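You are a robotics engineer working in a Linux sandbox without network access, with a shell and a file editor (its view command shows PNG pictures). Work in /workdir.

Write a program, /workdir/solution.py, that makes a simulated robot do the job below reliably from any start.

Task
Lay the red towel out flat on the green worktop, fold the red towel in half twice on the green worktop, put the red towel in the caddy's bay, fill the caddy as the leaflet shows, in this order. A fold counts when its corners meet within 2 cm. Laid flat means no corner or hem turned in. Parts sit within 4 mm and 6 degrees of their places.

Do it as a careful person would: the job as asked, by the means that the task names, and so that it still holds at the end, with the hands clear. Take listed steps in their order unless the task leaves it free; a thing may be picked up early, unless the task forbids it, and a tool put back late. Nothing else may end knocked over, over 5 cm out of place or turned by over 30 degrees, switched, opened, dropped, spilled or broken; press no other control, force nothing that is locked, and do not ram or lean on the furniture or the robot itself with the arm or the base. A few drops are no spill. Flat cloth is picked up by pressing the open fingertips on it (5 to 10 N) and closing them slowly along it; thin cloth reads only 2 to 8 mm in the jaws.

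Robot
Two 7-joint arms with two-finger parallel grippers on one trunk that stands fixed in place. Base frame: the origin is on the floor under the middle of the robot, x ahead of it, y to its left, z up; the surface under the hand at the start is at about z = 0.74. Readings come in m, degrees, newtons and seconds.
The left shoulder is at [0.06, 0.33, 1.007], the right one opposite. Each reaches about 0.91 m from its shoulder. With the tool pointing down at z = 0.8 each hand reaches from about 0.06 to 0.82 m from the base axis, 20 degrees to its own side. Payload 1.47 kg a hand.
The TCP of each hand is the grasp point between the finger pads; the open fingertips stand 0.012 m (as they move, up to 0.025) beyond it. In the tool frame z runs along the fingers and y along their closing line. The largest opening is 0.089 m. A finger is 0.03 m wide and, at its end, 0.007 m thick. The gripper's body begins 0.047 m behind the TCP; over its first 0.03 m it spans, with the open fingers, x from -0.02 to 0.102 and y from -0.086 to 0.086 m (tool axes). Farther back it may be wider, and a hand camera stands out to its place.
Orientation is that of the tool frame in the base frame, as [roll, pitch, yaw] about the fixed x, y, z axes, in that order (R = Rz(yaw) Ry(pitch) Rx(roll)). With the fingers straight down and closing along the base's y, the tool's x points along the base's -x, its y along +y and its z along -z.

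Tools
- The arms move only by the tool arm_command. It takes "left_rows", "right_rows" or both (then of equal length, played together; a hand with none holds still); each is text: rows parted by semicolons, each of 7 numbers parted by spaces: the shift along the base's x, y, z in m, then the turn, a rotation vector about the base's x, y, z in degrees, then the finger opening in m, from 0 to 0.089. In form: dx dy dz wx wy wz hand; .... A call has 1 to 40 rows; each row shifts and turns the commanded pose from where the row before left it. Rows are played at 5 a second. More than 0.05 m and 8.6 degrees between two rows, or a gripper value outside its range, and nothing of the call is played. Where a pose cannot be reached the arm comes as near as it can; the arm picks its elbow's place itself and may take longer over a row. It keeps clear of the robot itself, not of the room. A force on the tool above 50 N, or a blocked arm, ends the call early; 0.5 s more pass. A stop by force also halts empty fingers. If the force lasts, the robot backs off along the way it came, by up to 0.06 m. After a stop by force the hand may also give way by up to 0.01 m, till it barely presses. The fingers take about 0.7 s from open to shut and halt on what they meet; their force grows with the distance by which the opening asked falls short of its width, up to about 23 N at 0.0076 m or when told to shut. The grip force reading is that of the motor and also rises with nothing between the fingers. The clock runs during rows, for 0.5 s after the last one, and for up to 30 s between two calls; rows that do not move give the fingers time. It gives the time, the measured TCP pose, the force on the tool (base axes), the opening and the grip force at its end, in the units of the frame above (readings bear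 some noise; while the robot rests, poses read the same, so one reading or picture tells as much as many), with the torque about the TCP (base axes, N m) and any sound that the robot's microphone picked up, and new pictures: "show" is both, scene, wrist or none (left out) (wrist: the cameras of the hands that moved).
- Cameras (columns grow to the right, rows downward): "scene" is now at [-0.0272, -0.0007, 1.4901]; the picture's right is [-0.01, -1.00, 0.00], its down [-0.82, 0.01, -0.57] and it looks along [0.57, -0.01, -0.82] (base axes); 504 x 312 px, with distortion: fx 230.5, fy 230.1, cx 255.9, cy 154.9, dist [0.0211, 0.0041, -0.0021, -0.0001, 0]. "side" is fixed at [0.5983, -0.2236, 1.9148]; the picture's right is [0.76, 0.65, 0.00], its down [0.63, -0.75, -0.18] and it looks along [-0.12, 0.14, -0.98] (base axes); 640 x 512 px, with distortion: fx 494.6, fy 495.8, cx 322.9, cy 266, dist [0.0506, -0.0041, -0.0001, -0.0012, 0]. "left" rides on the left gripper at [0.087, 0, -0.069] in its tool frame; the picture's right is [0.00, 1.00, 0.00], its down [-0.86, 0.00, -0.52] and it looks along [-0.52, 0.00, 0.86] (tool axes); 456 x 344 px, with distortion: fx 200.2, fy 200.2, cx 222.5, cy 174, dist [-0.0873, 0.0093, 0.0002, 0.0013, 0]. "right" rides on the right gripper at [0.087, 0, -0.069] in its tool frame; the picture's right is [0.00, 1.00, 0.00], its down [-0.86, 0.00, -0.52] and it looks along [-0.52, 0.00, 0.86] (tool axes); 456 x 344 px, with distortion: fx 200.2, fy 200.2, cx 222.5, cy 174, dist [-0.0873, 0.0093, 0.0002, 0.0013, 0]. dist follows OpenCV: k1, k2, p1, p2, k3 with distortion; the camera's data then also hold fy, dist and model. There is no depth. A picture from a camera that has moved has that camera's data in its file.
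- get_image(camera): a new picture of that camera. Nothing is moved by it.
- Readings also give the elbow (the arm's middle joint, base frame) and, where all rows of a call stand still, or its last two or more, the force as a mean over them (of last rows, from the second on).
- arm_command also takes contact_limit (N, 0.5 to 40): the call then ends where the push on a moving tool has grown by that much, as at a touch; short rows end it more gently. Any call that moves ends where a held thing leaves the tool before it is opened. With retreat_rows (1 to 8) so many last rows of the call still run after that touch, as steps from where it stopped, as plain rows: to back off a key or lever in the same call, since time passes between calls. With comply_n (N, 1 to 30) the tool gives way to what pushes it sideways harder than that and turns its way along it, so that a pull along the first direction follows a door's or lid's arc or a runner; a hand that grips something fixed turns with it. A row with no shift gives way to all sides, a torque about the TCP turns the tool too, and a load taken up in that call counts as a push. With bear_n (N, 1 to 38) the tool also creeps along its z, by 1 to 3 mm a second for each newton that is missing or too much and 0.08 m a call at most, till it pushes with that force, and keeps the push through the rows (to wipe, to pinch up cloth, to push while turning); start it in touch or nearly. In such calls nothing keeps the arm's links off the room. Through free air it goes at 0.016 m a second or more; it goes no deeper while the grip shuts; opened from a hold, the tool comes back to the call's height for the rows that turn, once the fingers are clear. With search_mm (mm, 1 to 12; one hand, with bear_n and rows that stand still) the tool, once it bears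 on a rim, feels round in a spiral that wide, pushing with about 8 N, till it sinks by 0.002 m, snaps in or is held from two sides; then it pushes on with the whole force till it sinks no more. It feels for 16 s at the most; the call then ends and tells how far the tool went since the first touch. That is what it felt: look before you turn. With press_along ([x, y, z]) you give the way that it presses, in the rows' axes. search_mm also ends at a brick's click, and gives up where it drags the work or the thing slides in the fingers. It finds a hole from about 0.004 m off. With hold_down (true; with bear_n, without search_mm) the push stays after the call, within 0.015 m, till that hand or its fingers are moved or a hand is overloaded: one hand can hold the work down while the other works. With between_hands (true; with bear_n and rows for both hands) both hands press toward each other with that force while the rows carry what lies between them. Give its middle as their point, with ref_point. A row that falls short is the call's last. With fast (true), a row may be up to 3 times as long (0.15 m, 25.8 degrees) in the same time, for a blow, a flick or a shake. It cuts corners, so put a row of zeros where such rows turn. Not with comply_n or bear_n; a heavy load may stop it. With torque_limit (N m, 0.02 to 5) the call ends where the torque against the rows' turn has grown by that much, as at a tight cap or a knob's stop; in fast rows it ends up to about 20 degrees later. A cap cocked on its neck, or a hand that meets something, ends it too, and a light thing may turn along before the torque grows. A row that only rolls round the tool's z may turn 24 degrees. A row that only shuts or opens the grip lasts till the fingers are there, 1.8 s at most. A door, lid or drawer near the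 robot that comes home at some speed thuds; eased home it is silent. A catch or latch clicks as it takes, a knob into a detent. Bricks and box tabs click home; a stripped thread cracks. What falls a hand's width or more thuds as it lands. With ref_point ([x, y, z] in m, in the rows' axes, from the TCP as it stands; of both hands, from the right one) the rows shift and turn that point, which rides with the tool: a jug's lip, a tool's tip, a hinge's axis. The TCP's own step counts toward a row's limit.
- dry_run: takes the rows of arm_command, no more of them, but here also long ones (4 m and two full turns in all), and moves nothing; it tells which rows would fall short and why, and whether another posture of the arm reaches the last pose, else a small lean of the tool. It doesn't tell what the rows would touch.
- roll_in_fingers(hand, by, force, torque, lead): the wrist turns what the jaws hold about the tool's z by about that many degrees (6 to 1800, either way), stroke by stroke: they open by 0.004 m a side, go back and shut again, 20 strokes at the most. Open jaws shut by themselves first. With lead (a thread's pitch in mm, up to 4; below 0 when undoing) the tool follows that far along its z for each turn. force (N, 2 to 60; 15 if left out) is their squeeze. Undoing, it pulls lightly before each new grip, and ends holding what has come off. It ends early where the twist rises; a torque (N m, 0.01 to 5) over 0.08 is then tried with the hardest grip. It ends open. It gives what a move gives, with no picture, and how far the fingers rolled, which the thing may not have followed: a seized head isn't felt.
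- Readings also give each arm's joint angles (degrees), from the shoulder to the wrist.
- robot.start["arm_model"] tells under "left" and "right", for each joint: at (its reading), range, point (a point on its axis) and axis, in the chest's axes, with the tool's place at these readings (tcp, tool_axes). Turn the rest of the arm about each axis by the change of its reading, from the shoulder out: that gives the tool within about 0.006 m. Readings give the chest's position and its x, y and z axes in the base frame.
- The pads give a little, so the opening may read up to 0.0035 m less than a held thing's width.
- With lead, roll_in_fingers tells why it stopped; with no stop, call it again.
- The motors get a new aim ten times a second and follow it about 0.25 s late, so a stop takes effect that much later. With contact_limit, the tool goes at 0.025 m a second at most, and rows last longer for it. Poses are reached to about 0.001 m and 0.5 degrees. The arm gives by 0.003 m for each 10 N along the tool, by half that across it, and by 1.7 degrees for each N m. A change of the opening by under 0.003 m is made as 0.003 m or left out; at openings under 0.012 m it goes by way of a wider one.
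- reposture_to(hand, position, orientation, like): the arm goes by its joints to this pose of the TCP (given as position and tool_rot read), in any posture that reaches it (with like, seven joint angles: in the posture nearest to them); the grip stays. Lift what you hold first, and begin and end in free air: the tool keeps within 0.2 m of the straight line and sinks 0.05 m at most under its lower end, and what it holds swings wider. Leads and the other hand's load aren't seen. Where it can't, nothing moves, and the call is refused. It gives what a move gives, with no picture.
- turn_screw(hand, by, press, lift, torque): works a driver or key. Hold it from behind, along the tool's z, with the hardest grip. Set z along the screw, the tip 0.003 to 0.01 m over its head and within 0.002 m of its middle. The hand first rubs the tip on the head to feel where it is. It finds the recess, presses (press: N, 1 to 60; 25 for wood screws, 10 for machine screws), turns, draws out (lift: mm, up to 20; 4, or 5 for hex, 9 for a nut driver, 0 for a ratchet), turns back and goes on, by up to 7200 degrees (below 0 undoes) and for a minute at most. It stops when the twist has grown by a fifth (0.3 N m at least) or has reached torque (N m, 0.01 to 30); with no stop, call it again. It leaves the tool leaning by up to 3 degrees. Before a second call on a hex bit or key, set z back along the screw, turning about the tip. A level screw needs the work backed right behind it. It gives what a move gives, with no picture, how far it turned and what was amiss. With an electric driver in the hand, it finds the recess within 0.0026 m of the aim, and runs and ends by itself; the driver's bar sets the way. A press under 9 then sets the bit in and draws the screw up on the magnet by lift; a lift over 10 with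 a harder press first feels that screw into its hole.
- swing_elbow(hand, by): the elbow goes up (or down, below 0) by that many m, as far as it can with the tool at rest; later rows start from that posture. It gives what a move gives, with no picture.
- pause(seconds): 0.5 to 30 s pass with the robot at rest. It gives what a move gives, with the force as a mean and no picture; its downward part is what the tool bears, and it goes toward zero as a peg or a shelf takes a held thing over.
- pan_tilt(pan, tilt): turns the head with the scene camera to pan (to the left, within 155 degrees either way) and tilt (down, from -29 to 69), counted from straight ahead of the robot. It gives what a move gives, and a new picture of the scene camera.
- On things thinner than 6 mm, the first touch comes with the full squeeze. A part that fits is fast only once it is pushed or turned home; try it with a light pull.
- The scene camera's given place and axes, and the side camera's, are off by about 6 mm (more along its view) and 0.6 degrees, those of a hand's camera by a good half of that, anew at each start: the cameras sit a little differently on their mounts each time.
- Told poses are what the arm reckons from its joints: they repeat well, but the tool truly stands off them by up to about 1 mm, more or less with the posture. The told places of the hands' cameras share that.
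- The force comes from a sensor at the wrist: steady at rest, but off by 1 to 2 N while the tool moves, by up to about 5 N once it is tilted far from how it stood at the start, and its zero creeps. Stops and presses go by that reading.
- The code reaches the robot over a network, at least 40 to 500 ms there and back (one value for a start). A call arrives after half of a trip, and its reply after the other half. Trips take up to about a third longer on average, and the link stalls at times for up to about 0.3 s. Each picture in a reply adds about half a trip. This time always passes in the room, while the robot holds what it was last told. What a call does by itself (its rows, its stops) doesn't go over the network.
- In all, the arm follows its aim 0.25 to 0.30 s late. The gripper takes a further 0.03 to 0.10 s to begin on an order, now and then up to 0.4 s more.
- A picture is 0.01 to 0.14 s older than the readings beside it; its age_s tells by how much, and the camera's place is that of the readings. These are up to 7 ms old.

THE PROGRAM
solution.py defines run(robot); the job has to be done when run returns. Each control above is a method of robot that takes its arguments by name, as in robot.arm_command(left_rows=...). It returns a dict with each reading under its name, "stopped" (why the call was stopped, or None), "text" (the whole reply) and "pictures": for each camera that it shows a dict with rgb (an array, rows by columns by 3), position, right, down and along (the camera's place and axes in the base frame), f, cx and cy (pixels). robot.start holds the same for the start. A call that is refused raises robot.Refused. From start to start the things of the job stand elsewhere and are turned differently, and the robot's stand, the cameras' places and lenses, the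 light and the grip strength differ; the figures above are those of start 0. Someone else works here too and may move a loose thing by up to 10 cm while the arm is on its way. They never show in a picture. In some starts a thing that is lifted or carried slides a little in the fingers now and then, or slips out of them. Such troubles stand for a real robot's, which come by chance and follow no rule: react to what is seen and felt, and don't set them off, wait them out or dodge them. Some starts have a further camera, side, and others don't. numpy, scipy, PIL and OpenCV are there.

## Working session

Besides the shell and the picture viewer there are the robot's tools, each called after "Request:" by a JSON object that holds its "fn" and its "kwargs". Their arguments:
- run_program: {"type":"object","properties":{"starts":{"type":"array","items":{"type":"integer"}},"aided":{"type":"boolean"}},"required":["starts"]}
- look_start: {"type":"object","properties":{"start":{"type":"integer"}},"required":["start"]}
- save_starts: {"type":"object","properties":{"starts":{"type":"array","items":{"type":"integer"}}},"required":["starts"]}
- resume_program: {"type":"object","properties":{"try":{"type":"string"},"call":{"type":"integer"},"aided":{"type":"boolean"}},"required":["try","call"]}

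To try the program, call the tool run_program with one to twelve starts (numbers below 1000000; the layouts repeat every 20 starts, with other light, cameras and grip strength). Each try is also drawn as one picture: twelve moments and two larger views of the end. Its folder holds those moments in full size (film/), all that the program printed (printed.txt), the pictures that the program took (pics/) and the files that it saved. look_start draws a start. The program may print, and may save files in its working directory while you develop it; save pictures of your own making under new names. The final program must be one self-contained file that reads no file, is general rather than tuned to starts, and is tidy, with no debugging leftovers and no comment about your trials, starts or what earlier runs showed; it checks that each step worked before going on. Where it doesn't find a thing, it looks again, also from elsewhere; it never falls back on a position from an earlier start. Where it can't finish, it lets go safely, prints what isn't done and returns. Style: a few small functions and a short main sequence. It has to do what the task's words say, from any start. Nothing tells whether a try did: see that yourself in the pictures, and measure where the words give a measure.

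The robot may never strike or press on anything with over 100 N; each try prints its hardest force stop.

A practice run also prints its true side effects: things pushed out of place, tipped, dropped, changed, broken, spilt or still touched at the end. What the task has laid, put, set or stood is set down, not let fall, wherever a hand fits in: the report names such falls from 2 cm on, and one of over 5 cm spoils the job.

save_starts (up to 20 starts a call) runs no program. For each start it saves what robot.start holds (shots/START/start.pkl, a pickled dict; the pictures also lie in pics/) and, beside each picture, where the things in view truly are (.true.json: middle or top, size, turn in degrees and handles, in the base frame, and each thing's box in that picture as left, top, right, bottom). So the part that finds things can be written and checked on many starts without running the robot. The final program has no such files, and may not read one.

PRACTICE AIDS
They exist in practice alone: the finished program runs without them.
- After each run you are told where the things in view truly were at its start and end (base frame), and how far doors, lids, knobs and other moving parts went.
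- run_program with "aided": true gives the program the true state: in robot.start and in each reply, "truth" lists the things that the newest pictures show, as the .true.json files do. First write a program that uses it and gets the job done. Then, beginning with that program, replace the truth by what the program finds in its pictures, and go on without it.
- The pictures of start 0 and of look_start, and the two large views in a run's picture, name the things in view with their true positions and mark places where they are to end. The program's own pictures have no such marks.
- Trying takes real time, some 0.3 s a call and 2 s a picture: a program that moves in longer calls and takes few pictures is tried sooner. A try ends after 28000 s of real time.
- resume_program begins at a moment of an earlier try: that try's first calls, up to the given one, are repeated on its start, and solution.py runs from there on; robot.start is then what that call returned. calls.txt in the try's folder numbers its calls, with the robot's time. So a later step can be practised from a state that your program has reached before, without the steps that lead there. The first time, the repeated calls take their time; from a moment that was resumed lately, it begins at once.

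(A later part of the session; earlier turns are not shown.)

Request:
{"fn": "run_program", "kwargs": {"starts": [400,401,402,403,404,405,406,407,408,409,410,411]}}

```text
start 400: the program ran to its end; ended at 643 s after 263 calls; force stops 0; side effects: none; picture: runs/076_start400/film.png
truly, at the start (base frame, m): red towel middle [0.486, 0.391, 0.755], its own corners [[0.424, 0.437, 0.741], [0.395, 0.29, 0.742], [0.565, 0.272, 0.741], [0.647, 0.468, 0.741]], 37% lying open; green worktop top [0.56, 0.0, 0.74], turned 90.0 degrees; caddy's bay top [0.453, -0.216, 0.746], turned -96.0 degrees; barbecue caddy middle [0.449, -0.25, 0.757], turned -96.0 degrees; ketchup bottle middle [0.454, -0.467, 0.818], turned -83.0 degrees; mustard bottle middle [0.457, -0.547, 0.818], turned -80.0 degrees; salt pot middle [0.379, -0.552, 0.781], turned 153.0 degrees; pepper pot middle [0.361, -0.473, 0.781], turned -17.0 degrees; leaflet middle [0.729, -0.312, 0.873], turned -90.0 degrees
truly, at the end (base frame, m): red towel middle [0.451, -0.22, 0.749], its own corners [[0.354, -0.141, 0.75], [0.35, -0.145, 0.75], [0.35, -0.141, 0.748], [0.352, -0.143, 0.747]], 26% lying open; green worktop top [0.56, 0.0, 0.74], turned 90.0 degrees; caddy's bay top [0.453, -0.216, 0.746], turned -96.0 degrees; barbecue caddy middle [0.449, -0.25, 0.757], turned -96.0 degrees; ketchup bottle middle [0.541, -0.358, 0.824], turned -83.0 degrees; mustard bottle middle [0.47, -0.352, 0.824], turned -50.0 degrees; salt pot middle [0.401, -0.345, 0.787], turned -177.0 degrees; pepper pot middle [0.335, -0.338, 0.787], turned -7.0 degrees
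The job is done.

start 401: the program ran to its end; ended at 738 s after 306 calls; force stops 0; side effects: none; picture: runs/076_start401/film.png
truly, at the start (base frame, m): red towel middle [0.628, 0.329, 0.759], its own corners [[0.579, 0.387, 0.741], [0.555, 0.257, 0.746], [0.681, 0.203, 0.741], [0.742, 0.36, 0.741]], 29% lying open; green worktop top [0.66, -0.05, 0.74], turned 90.0 degrees; caddy's bay top [0.537, -0.288, 0.746], turned -91.0 degrees; barbecue caddy middle [0.537, -0.322, 0.757], turned -91.0 degrees; ketchup bottle middle [0.461, -0.665, 0.818], turned 3.0 degrees; mustard bottle middle [0.409, -0.532, 0.818], turned -59.0 degrees; salt pot middle [0.645, -0.568, 0.781], turned 0.0 degrees; pepper pot middle [0.558, -0.551, 0.781], turned 126.0 degrees; leaflet middle [0.824, -0.397, 0.873], turned -88.0 degrees
truly, at the end (base frame, m): red towel middle [0.526, -0.299, 0.75], its own corners [[0.418, -0.229, 0.749], [0.422, -0.234, 0.747], [0.422, -0.228, 0.755], [0.419, -0.231, 0.754]], 26% lying open; green worktop top [0.66, -0.05, 0.74], turned 90.0 degrees; caddy's bay top [0.527, -0.292, 0.746], turned -92.0 degrees; barbecue caddy middle [0.525, -0.326, 0.757], turned -92.0 degrees; ketchup bottle middle [0.626, -0.429, 0.824], turned 22.0 degrees; mustard bottle middle [0.554, -0.426, 0.824], turned -41.0 degrees; salt pot middle [0.482, -0.423, 0.787], turned -109.0 degrees; pepper pot middle [0.416, -0.422, 0.787], turned -19.0 degrees
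The job is done.

start 402: the program ran to its end; ended at 499 s after 213 calls; force stops 0; side effects: none; picture: runs/076_start402/film.png
truly, at the start (base frame, m): red towel middle [0.57, 0.378, 0.758], its own corners [[0.543, 0.437, 0.741], [0.489, 0.319, 0.745], [0.586, 0.237, 0.741], [0.718, 0.403, 0.741]], 32% lying open; green worktop top [0.61, 0.0, 0.74], turned 90.0 degrees; caddy's bay top [0.507, -0.226, 0.746], turned -87.0 degrees; barbecue caddy middle [0.509, -0.26, 0.757], turned -87.0 degrees; ketchup bottle middle [0.487, -0.582, 0.818], turned -137.0 degrees; mustard bottle middle [0.615, -0.574, 0.818], turned 15.0 degrees; salt pot middle [0.402, -0.536, 0.781], turned 69.0 degrees; pepper pot middle [0.527, -0.498, 0.781], turned -164.0 degrees
truly, at the end (base frame, m): red towel middle [0.488, -0.228, 0.749], its own corners [[0.372, -0.173, 0.749], [0.375, -0.173, 0.747], [0.376, -0.174, 0.751], [0.373, -0.175, 0.75]], 26% lying open; green worktop top [0.61, 0.0, 0.74], turned 90.0 degrees; caddy's bay top [0.507, -0.226, 0.746], turned -87.0 degrees; barbecue caddy middle [0.509, -0.26, 0.757], turned -87.0 degrees; ketchup bottle middle [0.618, -0.352, 0.824], turned -147.0 degrees; mustard bottle middle [0.547, -0.357, 0.824], turned 35.0 degrees; salt pot middle [0.476, -0.361, 0.787], turned 99.0 degrees; pepper pot middle [0.41, -0.365, 0.787], turned -4.0 degrees
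The job is done.

start 403: the program ran to its end; ended at 553 s after 224 calls; force stops 0; side effects: none; picture: runs/076_start403/film.png
truly, at the start (base frame, m): red towel middle [0.557, 0.456, 0.757], its own corners [[0.528, 0.534, 0.741], [0.451, 0.417, 0.741], [0.555, 0.312, 0.741], [0.725, 0.423, 0.741]], 34% lying open; green worktop top [0.56, 0.0, 0.74], turned 90.0 degrees; caddy's bay top [0.465, -0.241, 0.746], turned -87.0 degrees; barbecue caddy middle [0.466, -0.275, 0.757], turned -87.0 degrees; ketchup bottle middle [0.433, -0.594, 0.818], turned 78.0 degrees; mustard bottle middle [0.336, -0.513, 0.818], turned -176.0 degrees; salt pot middle [0.457, -0.49, 0.781], turned -4.0 degrees; pepper pot middle [0.558, -0.584, 0.781], turned 102.0 degrees
truly, at the end (base frame, m): red towel middle [0.457, -0.25, 0.75], its own corners [[0.346, -0.188, 0.749], [0.35, -0.19, 0.747], [0.352, -0.186, 0.75], [0.344, -0.194, 0.751]], 26% lying open; green worktop top [0.56, 0.0, 0.74], turned 90.0 degrees; caddy's bay top [0.457, -0.241, 0.746], turned -88.0 degrees; barbecue caddy middle [0.458, -0.275, 0.757], turned -88.0 degrees; ketchup bottle middle [0.567, -0.369, 0.824], turned 128.0 degrees; mustard bottle middle [0.496, -0.373, 0.824], turned -146.0 degrees; salt pot middle [0.424, -0.374, 0.787], turned -122.0 degrees; pepper pot middle [0.358, -0.377, 0.787], turned 137.0 degrees
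The job is done.

start 404: the program ran to its end; ended at 447 s after 207 calls; force stops 0; side effects: none; picture: runs/076_start404/film.png
truly, at the start (base frame, m): red towel middle [0.388, 0.388, 0.757], its own corners [[0.362, 0.458, 0.741], [0.262, 0.346, 0.741], [0.398, 0.252, 0.741], [0.566, 0.396, 0.741]], 37% lying open; green worktop top [0.46, 0.0, 0.74], turned 90.0 degrees; caddy's bay top [0.352, -0.199, 0.746], turned -82.0 degrees; barbecue caddy middle [0.357, -0.233, 0.757], turned -82.0 degrees; ketchup bottle middle [0.325, -0.621, 0.818], turned 20.0 degrees; mustard bottle middle [0.445, -0.474, 0.818], turned 52.0 degrees; salt pot middle [0.445, -0.58, 0.781], turned 120.0 degrees; pepper pot middle [0.325, -0.516, 0.781], turned -9.0 degrees
truly, at the end (base frame, m): red towel middle [0.351, -0.201, 0.75], its own corners [[0.474, -0.224, 0.748], [0.468, -0.227, 0.747], [0.467, -0.235, 0.749], [0.472, -0.224, 0.75]], 26% lying open; green worktop top [0.46, 0.0, 0.74], turned 90.0 degrees; caddy's bay top [0.352, -0.199, 0.746], turned -82.0 degrees; barbecue caddy middle [0.357, -0.233, 0.757], turned -82.0 degrees; ketchup bottle middle [0.472, -0.315, 0.824], turned 40.0 degrees; mustard bottle middle [0.403, -0.326, 0.824], turned 72.0 degrees; salt pot middle [0.332, -0.336, 0.787], turned 111.0 degrees; pepper pot middle [0.268, -0.347, 0.787], turned 20.0 degrees; leaflet middle [0.634, -0.34, 0.873], turned -90.0 degrees
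The job is done.

start 405: the program ran to its end; ended at 515 s after 233 calls; force stops 0; side effects: none; picture: runs/076_start405/film.png
truly, at the start (base frame, m): red towel middle [0.605, 0.319, 0.757], its own corners [[0.588, 0.396, 0.741], [0.486, 0.282, 0.742], [0.6, 0.181, 0.741], [0.759, 0.324, 0.741]], 33% lying open; green worktop top [0.61, -0.05, 0.74], turned 90.0 degrees; caddy's bay top [0.512, -0.293, 0.746], turned -91.0 degrees; barbecue caddy middle [0.511, -0.327, 0.757], turned -91.0 degrees; ketchup bottle middle [0.63, -0.543, 0.818], turned -96.0 degrees; mustard bottle middle [0.473, -0.614, 0.818], turned 59.0 degrees; salt pot middle [0.566, -0.631, 0.781], turned 80.0 degrees; pepper pot middle [0.539, -0.516, 0.781], turned 92.0 degrees
truly, at the end (base frame, m): red towel middle [0.505, -0.29, 0.749], its own corners [[0.399, -0.22, 0.749], [0.401, -0.222, 0.747], [0.4, -0.222, 0.752], [0.399, -0.224, 0.75]], 26% lying open; green worktop top [0.61, -0.05, 0.74], turned 90.0 degrees; caddy's bay top [0.505, -0.291, 0.746], turned -92.0 degrees; barbecue caddy middle [0.504, -0.325, 0.757], turned -92.0 degrees; ketchup bottle middle [0.603, -0.427, 0.824], turned -117.0 degrees; mustard bottle middle [0.531, -0.426, 0.824], turned 75.0 degrees; salt pot middle [0.462, -0.423, 0.787], turned 109.0 degrees; pepper pot middle [0.395, -0.419, 0.787], turned -27.0 degrees
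The job is done.

start 406: the program ran to its end; ended at 635 s after 291 calls; force stops 0; side effects: none; picture: runs/076_start406/film.png
truly, at the start (base frame, m): red towel middle [0.546, 0.381, 0.757], its own corners [[0.506, 0.434, 0.741], [0.43, 0.304, 0.741], [0.553, 0.225, 0.741], [0.695, 0.439, 0.741]], 35% lying open; green worktop top [0.56, -0.05, 0.74], turned 90.0 degrees; caddy's bay top [0.463, -0.212, 0.746], turned -89.0 degrees; barbecue caddy middle [0.463, -0.246, 0.757], turned -89.0 degrees; ketchup bottle middle [0.455, -0.509, 0.818], turned 122.0 degrees; mustard bottle middle [0.392, -0.653, 0.818], turned -141.0 degrees; salt pot middle [0.474, -0.661, 0.781], turned -30.0 degrees; pepper pot middle [0.573, -0.514, 0.781], turned 95.0 degrees; leaflet middle [0.734, -0.39, 0.873], turned -90.0 degrees
truly, at the end (base frame, m): red towel middle [0.436, -0.217, 0.751], its own corners [[0.384, -0.146, 0.751], [0.398, -0.15, 0.75], [0.33, -0.149, 0.748], [0.331, -0.152, 0.747]], 25% lying open; green worktop top [0.56, -0.05, 0.74], turned 90.0 degrees; caddy's bay top [0.463, -0.212, 0.746], turned -89.0 degrees; barbecue caddy middle [0.463, -0.246, 0.757], turned -89.0 degrees; ketchup bottle middle [0.567, -0.344, 0.824], turned 122.0 degrees; mustard bottle middle [0.496, -0.344, 0.824], turned -71.0 degrees; salt pot middle [0.426, -0.345, 0.787], turned 14.0 degrees; pepper pot middle [0.359, -0.346, 0.787], turned 36.0 degrees
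The job is done.

start 407: the program ran to its end; ended at 565 s after 269 calls; force stops 0; side effects: none; picture: runs/076_start407/film.png
truly, at the start (base frame, m): red towel middle [0.484, 0.405, 0.76], its own corners [[0.425, 0.471, 0.741], [0.392, 0.336, 0.752], [0.519, 0.285, 0.741], [0.594, 0.481, 0.741]], 29% lying open; green worktop top [0.46, 0.05, 0.74], turned 90.0 degrees; caddy's bay top [0.34, -0.209, 0.746], turned -91.0 degrees; barbecue caddy middle [0.339, -0.243, 0.757], turned -91.0 degrees; ketchup bottle middle [0.371, -0.457, 0.818], turned 166.0 degrees; mustard bottle middle [0.236, -0.434, 0.818], turned 91.0 degrees; salt pot middle [0.444, -0.472, 0.781], turned 55.0 degrees; pepper pot middle [0.329, -0.525, 0.781], turned 179.0 degrees; leaflet middle [0.608, -0.285, 0.873], turned -89.0 degrees
truly, at the end (base frame, m): red towel middle [0.347, -0.23, 0.757], its own corners [[0.442, -0.276, 0.747], [0.447, -0.262, 0.751], [0.446, -0.264, 0.757], [0.445, -0.263, 0.754]], 22% lying open; green worktop top [0.46, 0.05, 0.74], turned 90.0 degrees; caddy's bay top [0.34, -0.209, 0.746], turned -91.0 degrees; barbecue caddy middle [0.339, -0.243, 0.757], turned -91.0 degrees; ketchup bottle middle [0.44, -0.343, 0.824], turned -165.0 degrees; mustard bottle middle [0.368, -0.344, 0.824], turned 122.0 degrees; salt pot middle [0.299, -0.343, 0.787], turned -15.0 degrees; pepper pot middle [0.233, -0.341, 0.787], turned -161.0 degrees; leaflet middle [0.608, -0.285, 0.873], turned -89.0 degrees
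The job is done.

start 408: the program ran to its end; ended at 583 s after 264 calls; force stops 0; side effects: none; picture: runs/076_start408/film.png
truly, at the start (base frame, m): red towel middle [0.552, 0.278, 0.759], its own corners [[0.498, 0.333, 0.741], [0.463, 0.2, 0.741], [0.59, 0.159, 0.741], [0.71, 0.315, 0.741]], 30% lying open; green worktop top [0.61, -0.1, 0.74], turned 90.0 degrees; caddy's bay top [0.525, -0.335, 0.746], turned -180.0 degrees; barbecue caddy middle [0.491, -0.335, 0.757], turned -180.0 degrees; ketchup bottle middle [0.471, -0.525, 0.818], turned -9.0 degrees; mustard bottle middle [0.595, -0.568, 0.818], turned 14.0 degrees; salt pot middle [0.637, -0.655, 0.781], turned 160.0 degrees; pepper pot middle [0.428, -0.629, 0.781], turned 45.0 degrees; leaflet middle [0.783, -0.49, 0.873], turned -90.0 degrees
truly, at the end (base frame, m): red towel middle [0.528, -0.334, 0.749], its own corners [[0.584, -0.222, 0.751], [0.581, -0.22, 0.75], [0.589, -0.221, 0.749], [0.589, -0.224, 0.747]], 26% lying open; green worktop top [0.61, -0.1, 0.74], turned 90.0 degrees; caddy's bay top [0.525, -0.335, 0.746], turned -180.0 degrees; barbecue caddy middle [0.491, -0.335, 0.757], turned -180.0 degrees; ketchup bottle middle [0.391, -0.439, 0.824], turned -10.0 degrees; mustard bottle middle [0.39, -0.366, 0.824], turned 13.0 degrees; salt pot middle [0.391, -0.296, 0.787], turned 71.0 degrees; pepper pot middle [0.389, -0.231, 0.787], turned 44.0 degrees
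The job is done.

start 409: the program ran to its end; ended at 477 s after 189 calls; force stops 0; side effects: none; picture: runs/076_start409/film.png
truly, at the start (base frame, m): red towel middle [0.417, 0.258, 0.759], its own corners [[0.351, 0.309, 0.741], [0.337, 0.15, 0.741], [0.509, 0.174, 0.741], [0.535, 0.375, 0.741]], 32% lying open; green worktop top [0.46, -0.1, 0.74], turned 90.0 degrees; caddy's bay top [0.346, -0.265, 0.746], turned -87.0 degrees; barbecue caddy middle [0.347, -0.299, 0.757], turned -87.0 degrees; ketchup bottle middle [0.308, -0.537, 0.818], turned 100.0 degrees; mustard bottle middle [0.375, -0.609, 0.818], turned 76.0 degrees; salt pot middle [0.482, -0.538, 0.781], turned 148.0 degrees; pepper pot middle [0.326, -0.692, 0.781], turned 61.0 degrees
truly, at the end (base frame, m): red towel middle [0.34, 0.273, 0.746], its own corners [[0.194, 0.188, 0.741], [0.391, 0.018, 0.742], [0.532, 0.429, 0.741], [0.249, 0.512, 0.741]], 84% lying open; green worktop top [0.46, -0.1, 0.74], turned 90.0 degrees; caddy's bay top [0.346, -0.265, 0.746], turned -87.0 degrees; barbecue caddy middle [0.347, -0.299, 0.757], turned -87.0 degrees; ketchup bottle middle [0.308, -0.537, 0.818], turned 100.0 degrees; mustard bottle middle [0.375, -0.609, 0.818], turned 76.0 degrees; salt pot middle [0.482, -0.538, 0.781], turned 148.0 degrees; pepper pot middle [0.326, -0.692, 0.781], turned 61.0 degrees; leaflet middle [0.634, -0.44, 0.873], turned -90.0 degrees
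Stopped, since the towel did not come to lie flat. Not done: lay the towel flat, fold it twice and put it in the bay; put the ketchup bottle in its hole; put the mustard bottle in its hole; put the salt pot in its hole; put the pepper pot in its hole.

start 410: the program ran to its end; ended at 666 s after 287 calls; force stops 0; side effects: none; picture: runs/076_start410/film.png
truly, at the start (base frame, m): red towel middle [0.553, 0.316, 0.758], its own corners [[0.49, 0.349, 0.741], [0.478, 0.201, 0.742], [0.646, 0.228, 0.741], [0.682, 0.421, 0.741]], 33% lying open; green worktop top [0.61, -0.1, 0.74], turned 90.0 degrees; caddy's bay top [0.501, -0.291, 0.746], turned -94.0 degrees; barbecue caddy middle [0.498, -0.325, 0.757], turned -94.0 degrees; ketchup bottle middle [0.406, -0.661, 0.818], turned 102.0 degrees; mustard bottle middle [0.494, -0.584, 0.818], turned -156.0 degrees; salt pot middle [0.634, -0.575, 0.781], turned -107.0 degrees; pepper pot middle [0.655, -0.66, 0.781], turned -117.0 degrees
truly, at the end (base frame, m): red towel middle [0.5, -0.291, 0.749], its own corners [[0.398, -0.217, 0.751], [0.396, -0.221, 0.75], [0.394, -0.221, 0.749], [0.394, -0.225, 0.747]], 26% lying open; green worktop top [0.61, -0.1, 0.74], turned 90.0 degrees; caddy's bay top [0.501, -0.291, 0.746], turned -94.0 degrees; barbecue caddy middle [0.498, -0.325, 0.757], turned -94.0 degrees; ketchup bottle middle [0.595, -0.43, 0.824], turned 31.0 degrees; mustard bottle middle [0.522, -0.426, 0.824], turned -135.0 degrees; salt pot middle [0.453, -0.421, 0.787], turned -157.0 degrees; pepper pot middle [0.387, -0.416, 0.787], turned -147.0 degrees
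The job is done.

start 411: the program ran to its end; ended at 481 s after 220 calls; force stops 0; side effects: none; picture: runs/076_start411/film.png
truly, at the start (base frame, m): red towel middle [0.485, 0.474, 0.756], its own corners [[0.452, 0.539, 0.741], [0.383, 0.419, 0.745], [0.487, 0.331, 0.741], [0.667, 0.466, 0.741]], 36% lying open; green worktop top [0.51, 0.0, 0.74], turned 90.0 degrees; caddy's bay top [0.401, -0.184, 0.746], turned -95.0 degrees; barbecue caddy middle [0.398, -0.218, 0.757], turned -95.0 degrees; ketchup bottle middle [0.387, -0.423, 0.818], turned -17.0 degrees; mustard bottle middle [0.404, -0.585, 0.818], turned -141.0 degrees; salt pot middle [0.503, -0.452, 0.781], turned -97.0 degrees; pepper pot middle [0.494, -0.591, 0.781], turned -114.0 degrees; leaflet middle [0.684, -0.34, 0.873], turned -90.0 degrees
truly, at the end (base frame, m): red towel middle [0.395, -0.187, 0.75], its own corners [[0.292, -0.111, 0.749], [0.294, -0.115, 0.747], [0.294, -0.115, 0.752], [0.292, -0.114, 0.75]], 26% lying open; green worktop top [0.51, 0.0, 0.74], turned 90.0 degrees; caddy's bay top [0.401, -0.184, 0.746], turned -95.0 degrees; barbecue caddy middle [0.398, -0.218, 0.757], turned -95.0 degrees; ketchup bottle middle [0.492, -0.325, 0.824], turned -16.0 degrees; mustard bottle middle [0.42, -0.321, 0.824], turned -112.0 degrees; salt pot middle [0.35, -0.314, 0.787], turned 156.0 degrees; pepper pot middle [0.285, -0.307, 0.787], turned -86.0 degrees; leaflet middle [0.684, -0.34, 0.873], turned -90.0 degrees
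The job is done.
```

```bash
cd /workdir; ls runs/076_start406 runs/076_start406/pics | head -150 | tr '\n' ' '; echo; cat runs/076_start406/printed.txt | head; wc -l src/*
```

```text
runs/076_start406: calls.txt film film.png pics printed.txt solution.py  runs/076_start406/pics: 000_left.json 000_left.png 000_right.json 000_right.png 000_scene.json 000_scene.png 000_side.json 000_side.png 006_left.json 006_left.png 007_right.json 007_right.png 010_left.json 010_left.png 014_right.json 014_right.png 019_left.json 019_left.png 028_left.json 028_left.png 036_left.json 036_left.png 039_left.json 039_left.png 049_left.json 049_left.png 057_left.json 057_left.png 066_left.json 066_left.png 073_left.json 073_left.png 081_left.json 081_left.png 083_left.json 083_left.png 090_left.json 090_left.png 098_left.json 098_left.png 104_left.json 104_left.png 105_right.json 105_right.png 134_left.json 134_left.png 137_right.json 137_right.png 159_right.json 159_right.png 161_right.json 161_right.png 167_right.json 167_right.png 174_right.json 174_right.png 180_right.json 180_right.png 187_right.json 187_right.png 193_right.json 193_right.png 205_right.json 205_right.png 207_right.json 207_right.png 213_right.json 213_right.png 218_right.json 218_right.png 220_right.json 220_right.png 231_right.json 231_right.png 234_right.json 234_right.png 236_right.json 236_right.png 239_right.json 239_right.png 246_right.json 246_right.png 256_right.json 256_right.png 260_right.json 260_right.png 262_right.json 262_right.png 265_right.json 265_right.png 271_right.json 271_right.png 281_right.json 281_right.png 283_right.json 283_right.png 286_right.json 286_right.png 293_right.json 293_right.png 304_right.json 304_right.png 308_right.json 308_right.png 310_right.json 310_right.png 313_right.json 313_right.png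 320_right.json 320_right.png 334_right.json 334_right.png 
The job is done.
  204 src/a_base.py
  120 src/b_view.py
   86 src/c_room.py
  134 src/d_items.py
  135 src/e_scene.py
  161 src/f_cloth.py
  514 src/g_towel.py
  201 src/h_fill.py
   21 src/z_main.py
 1576 total
```

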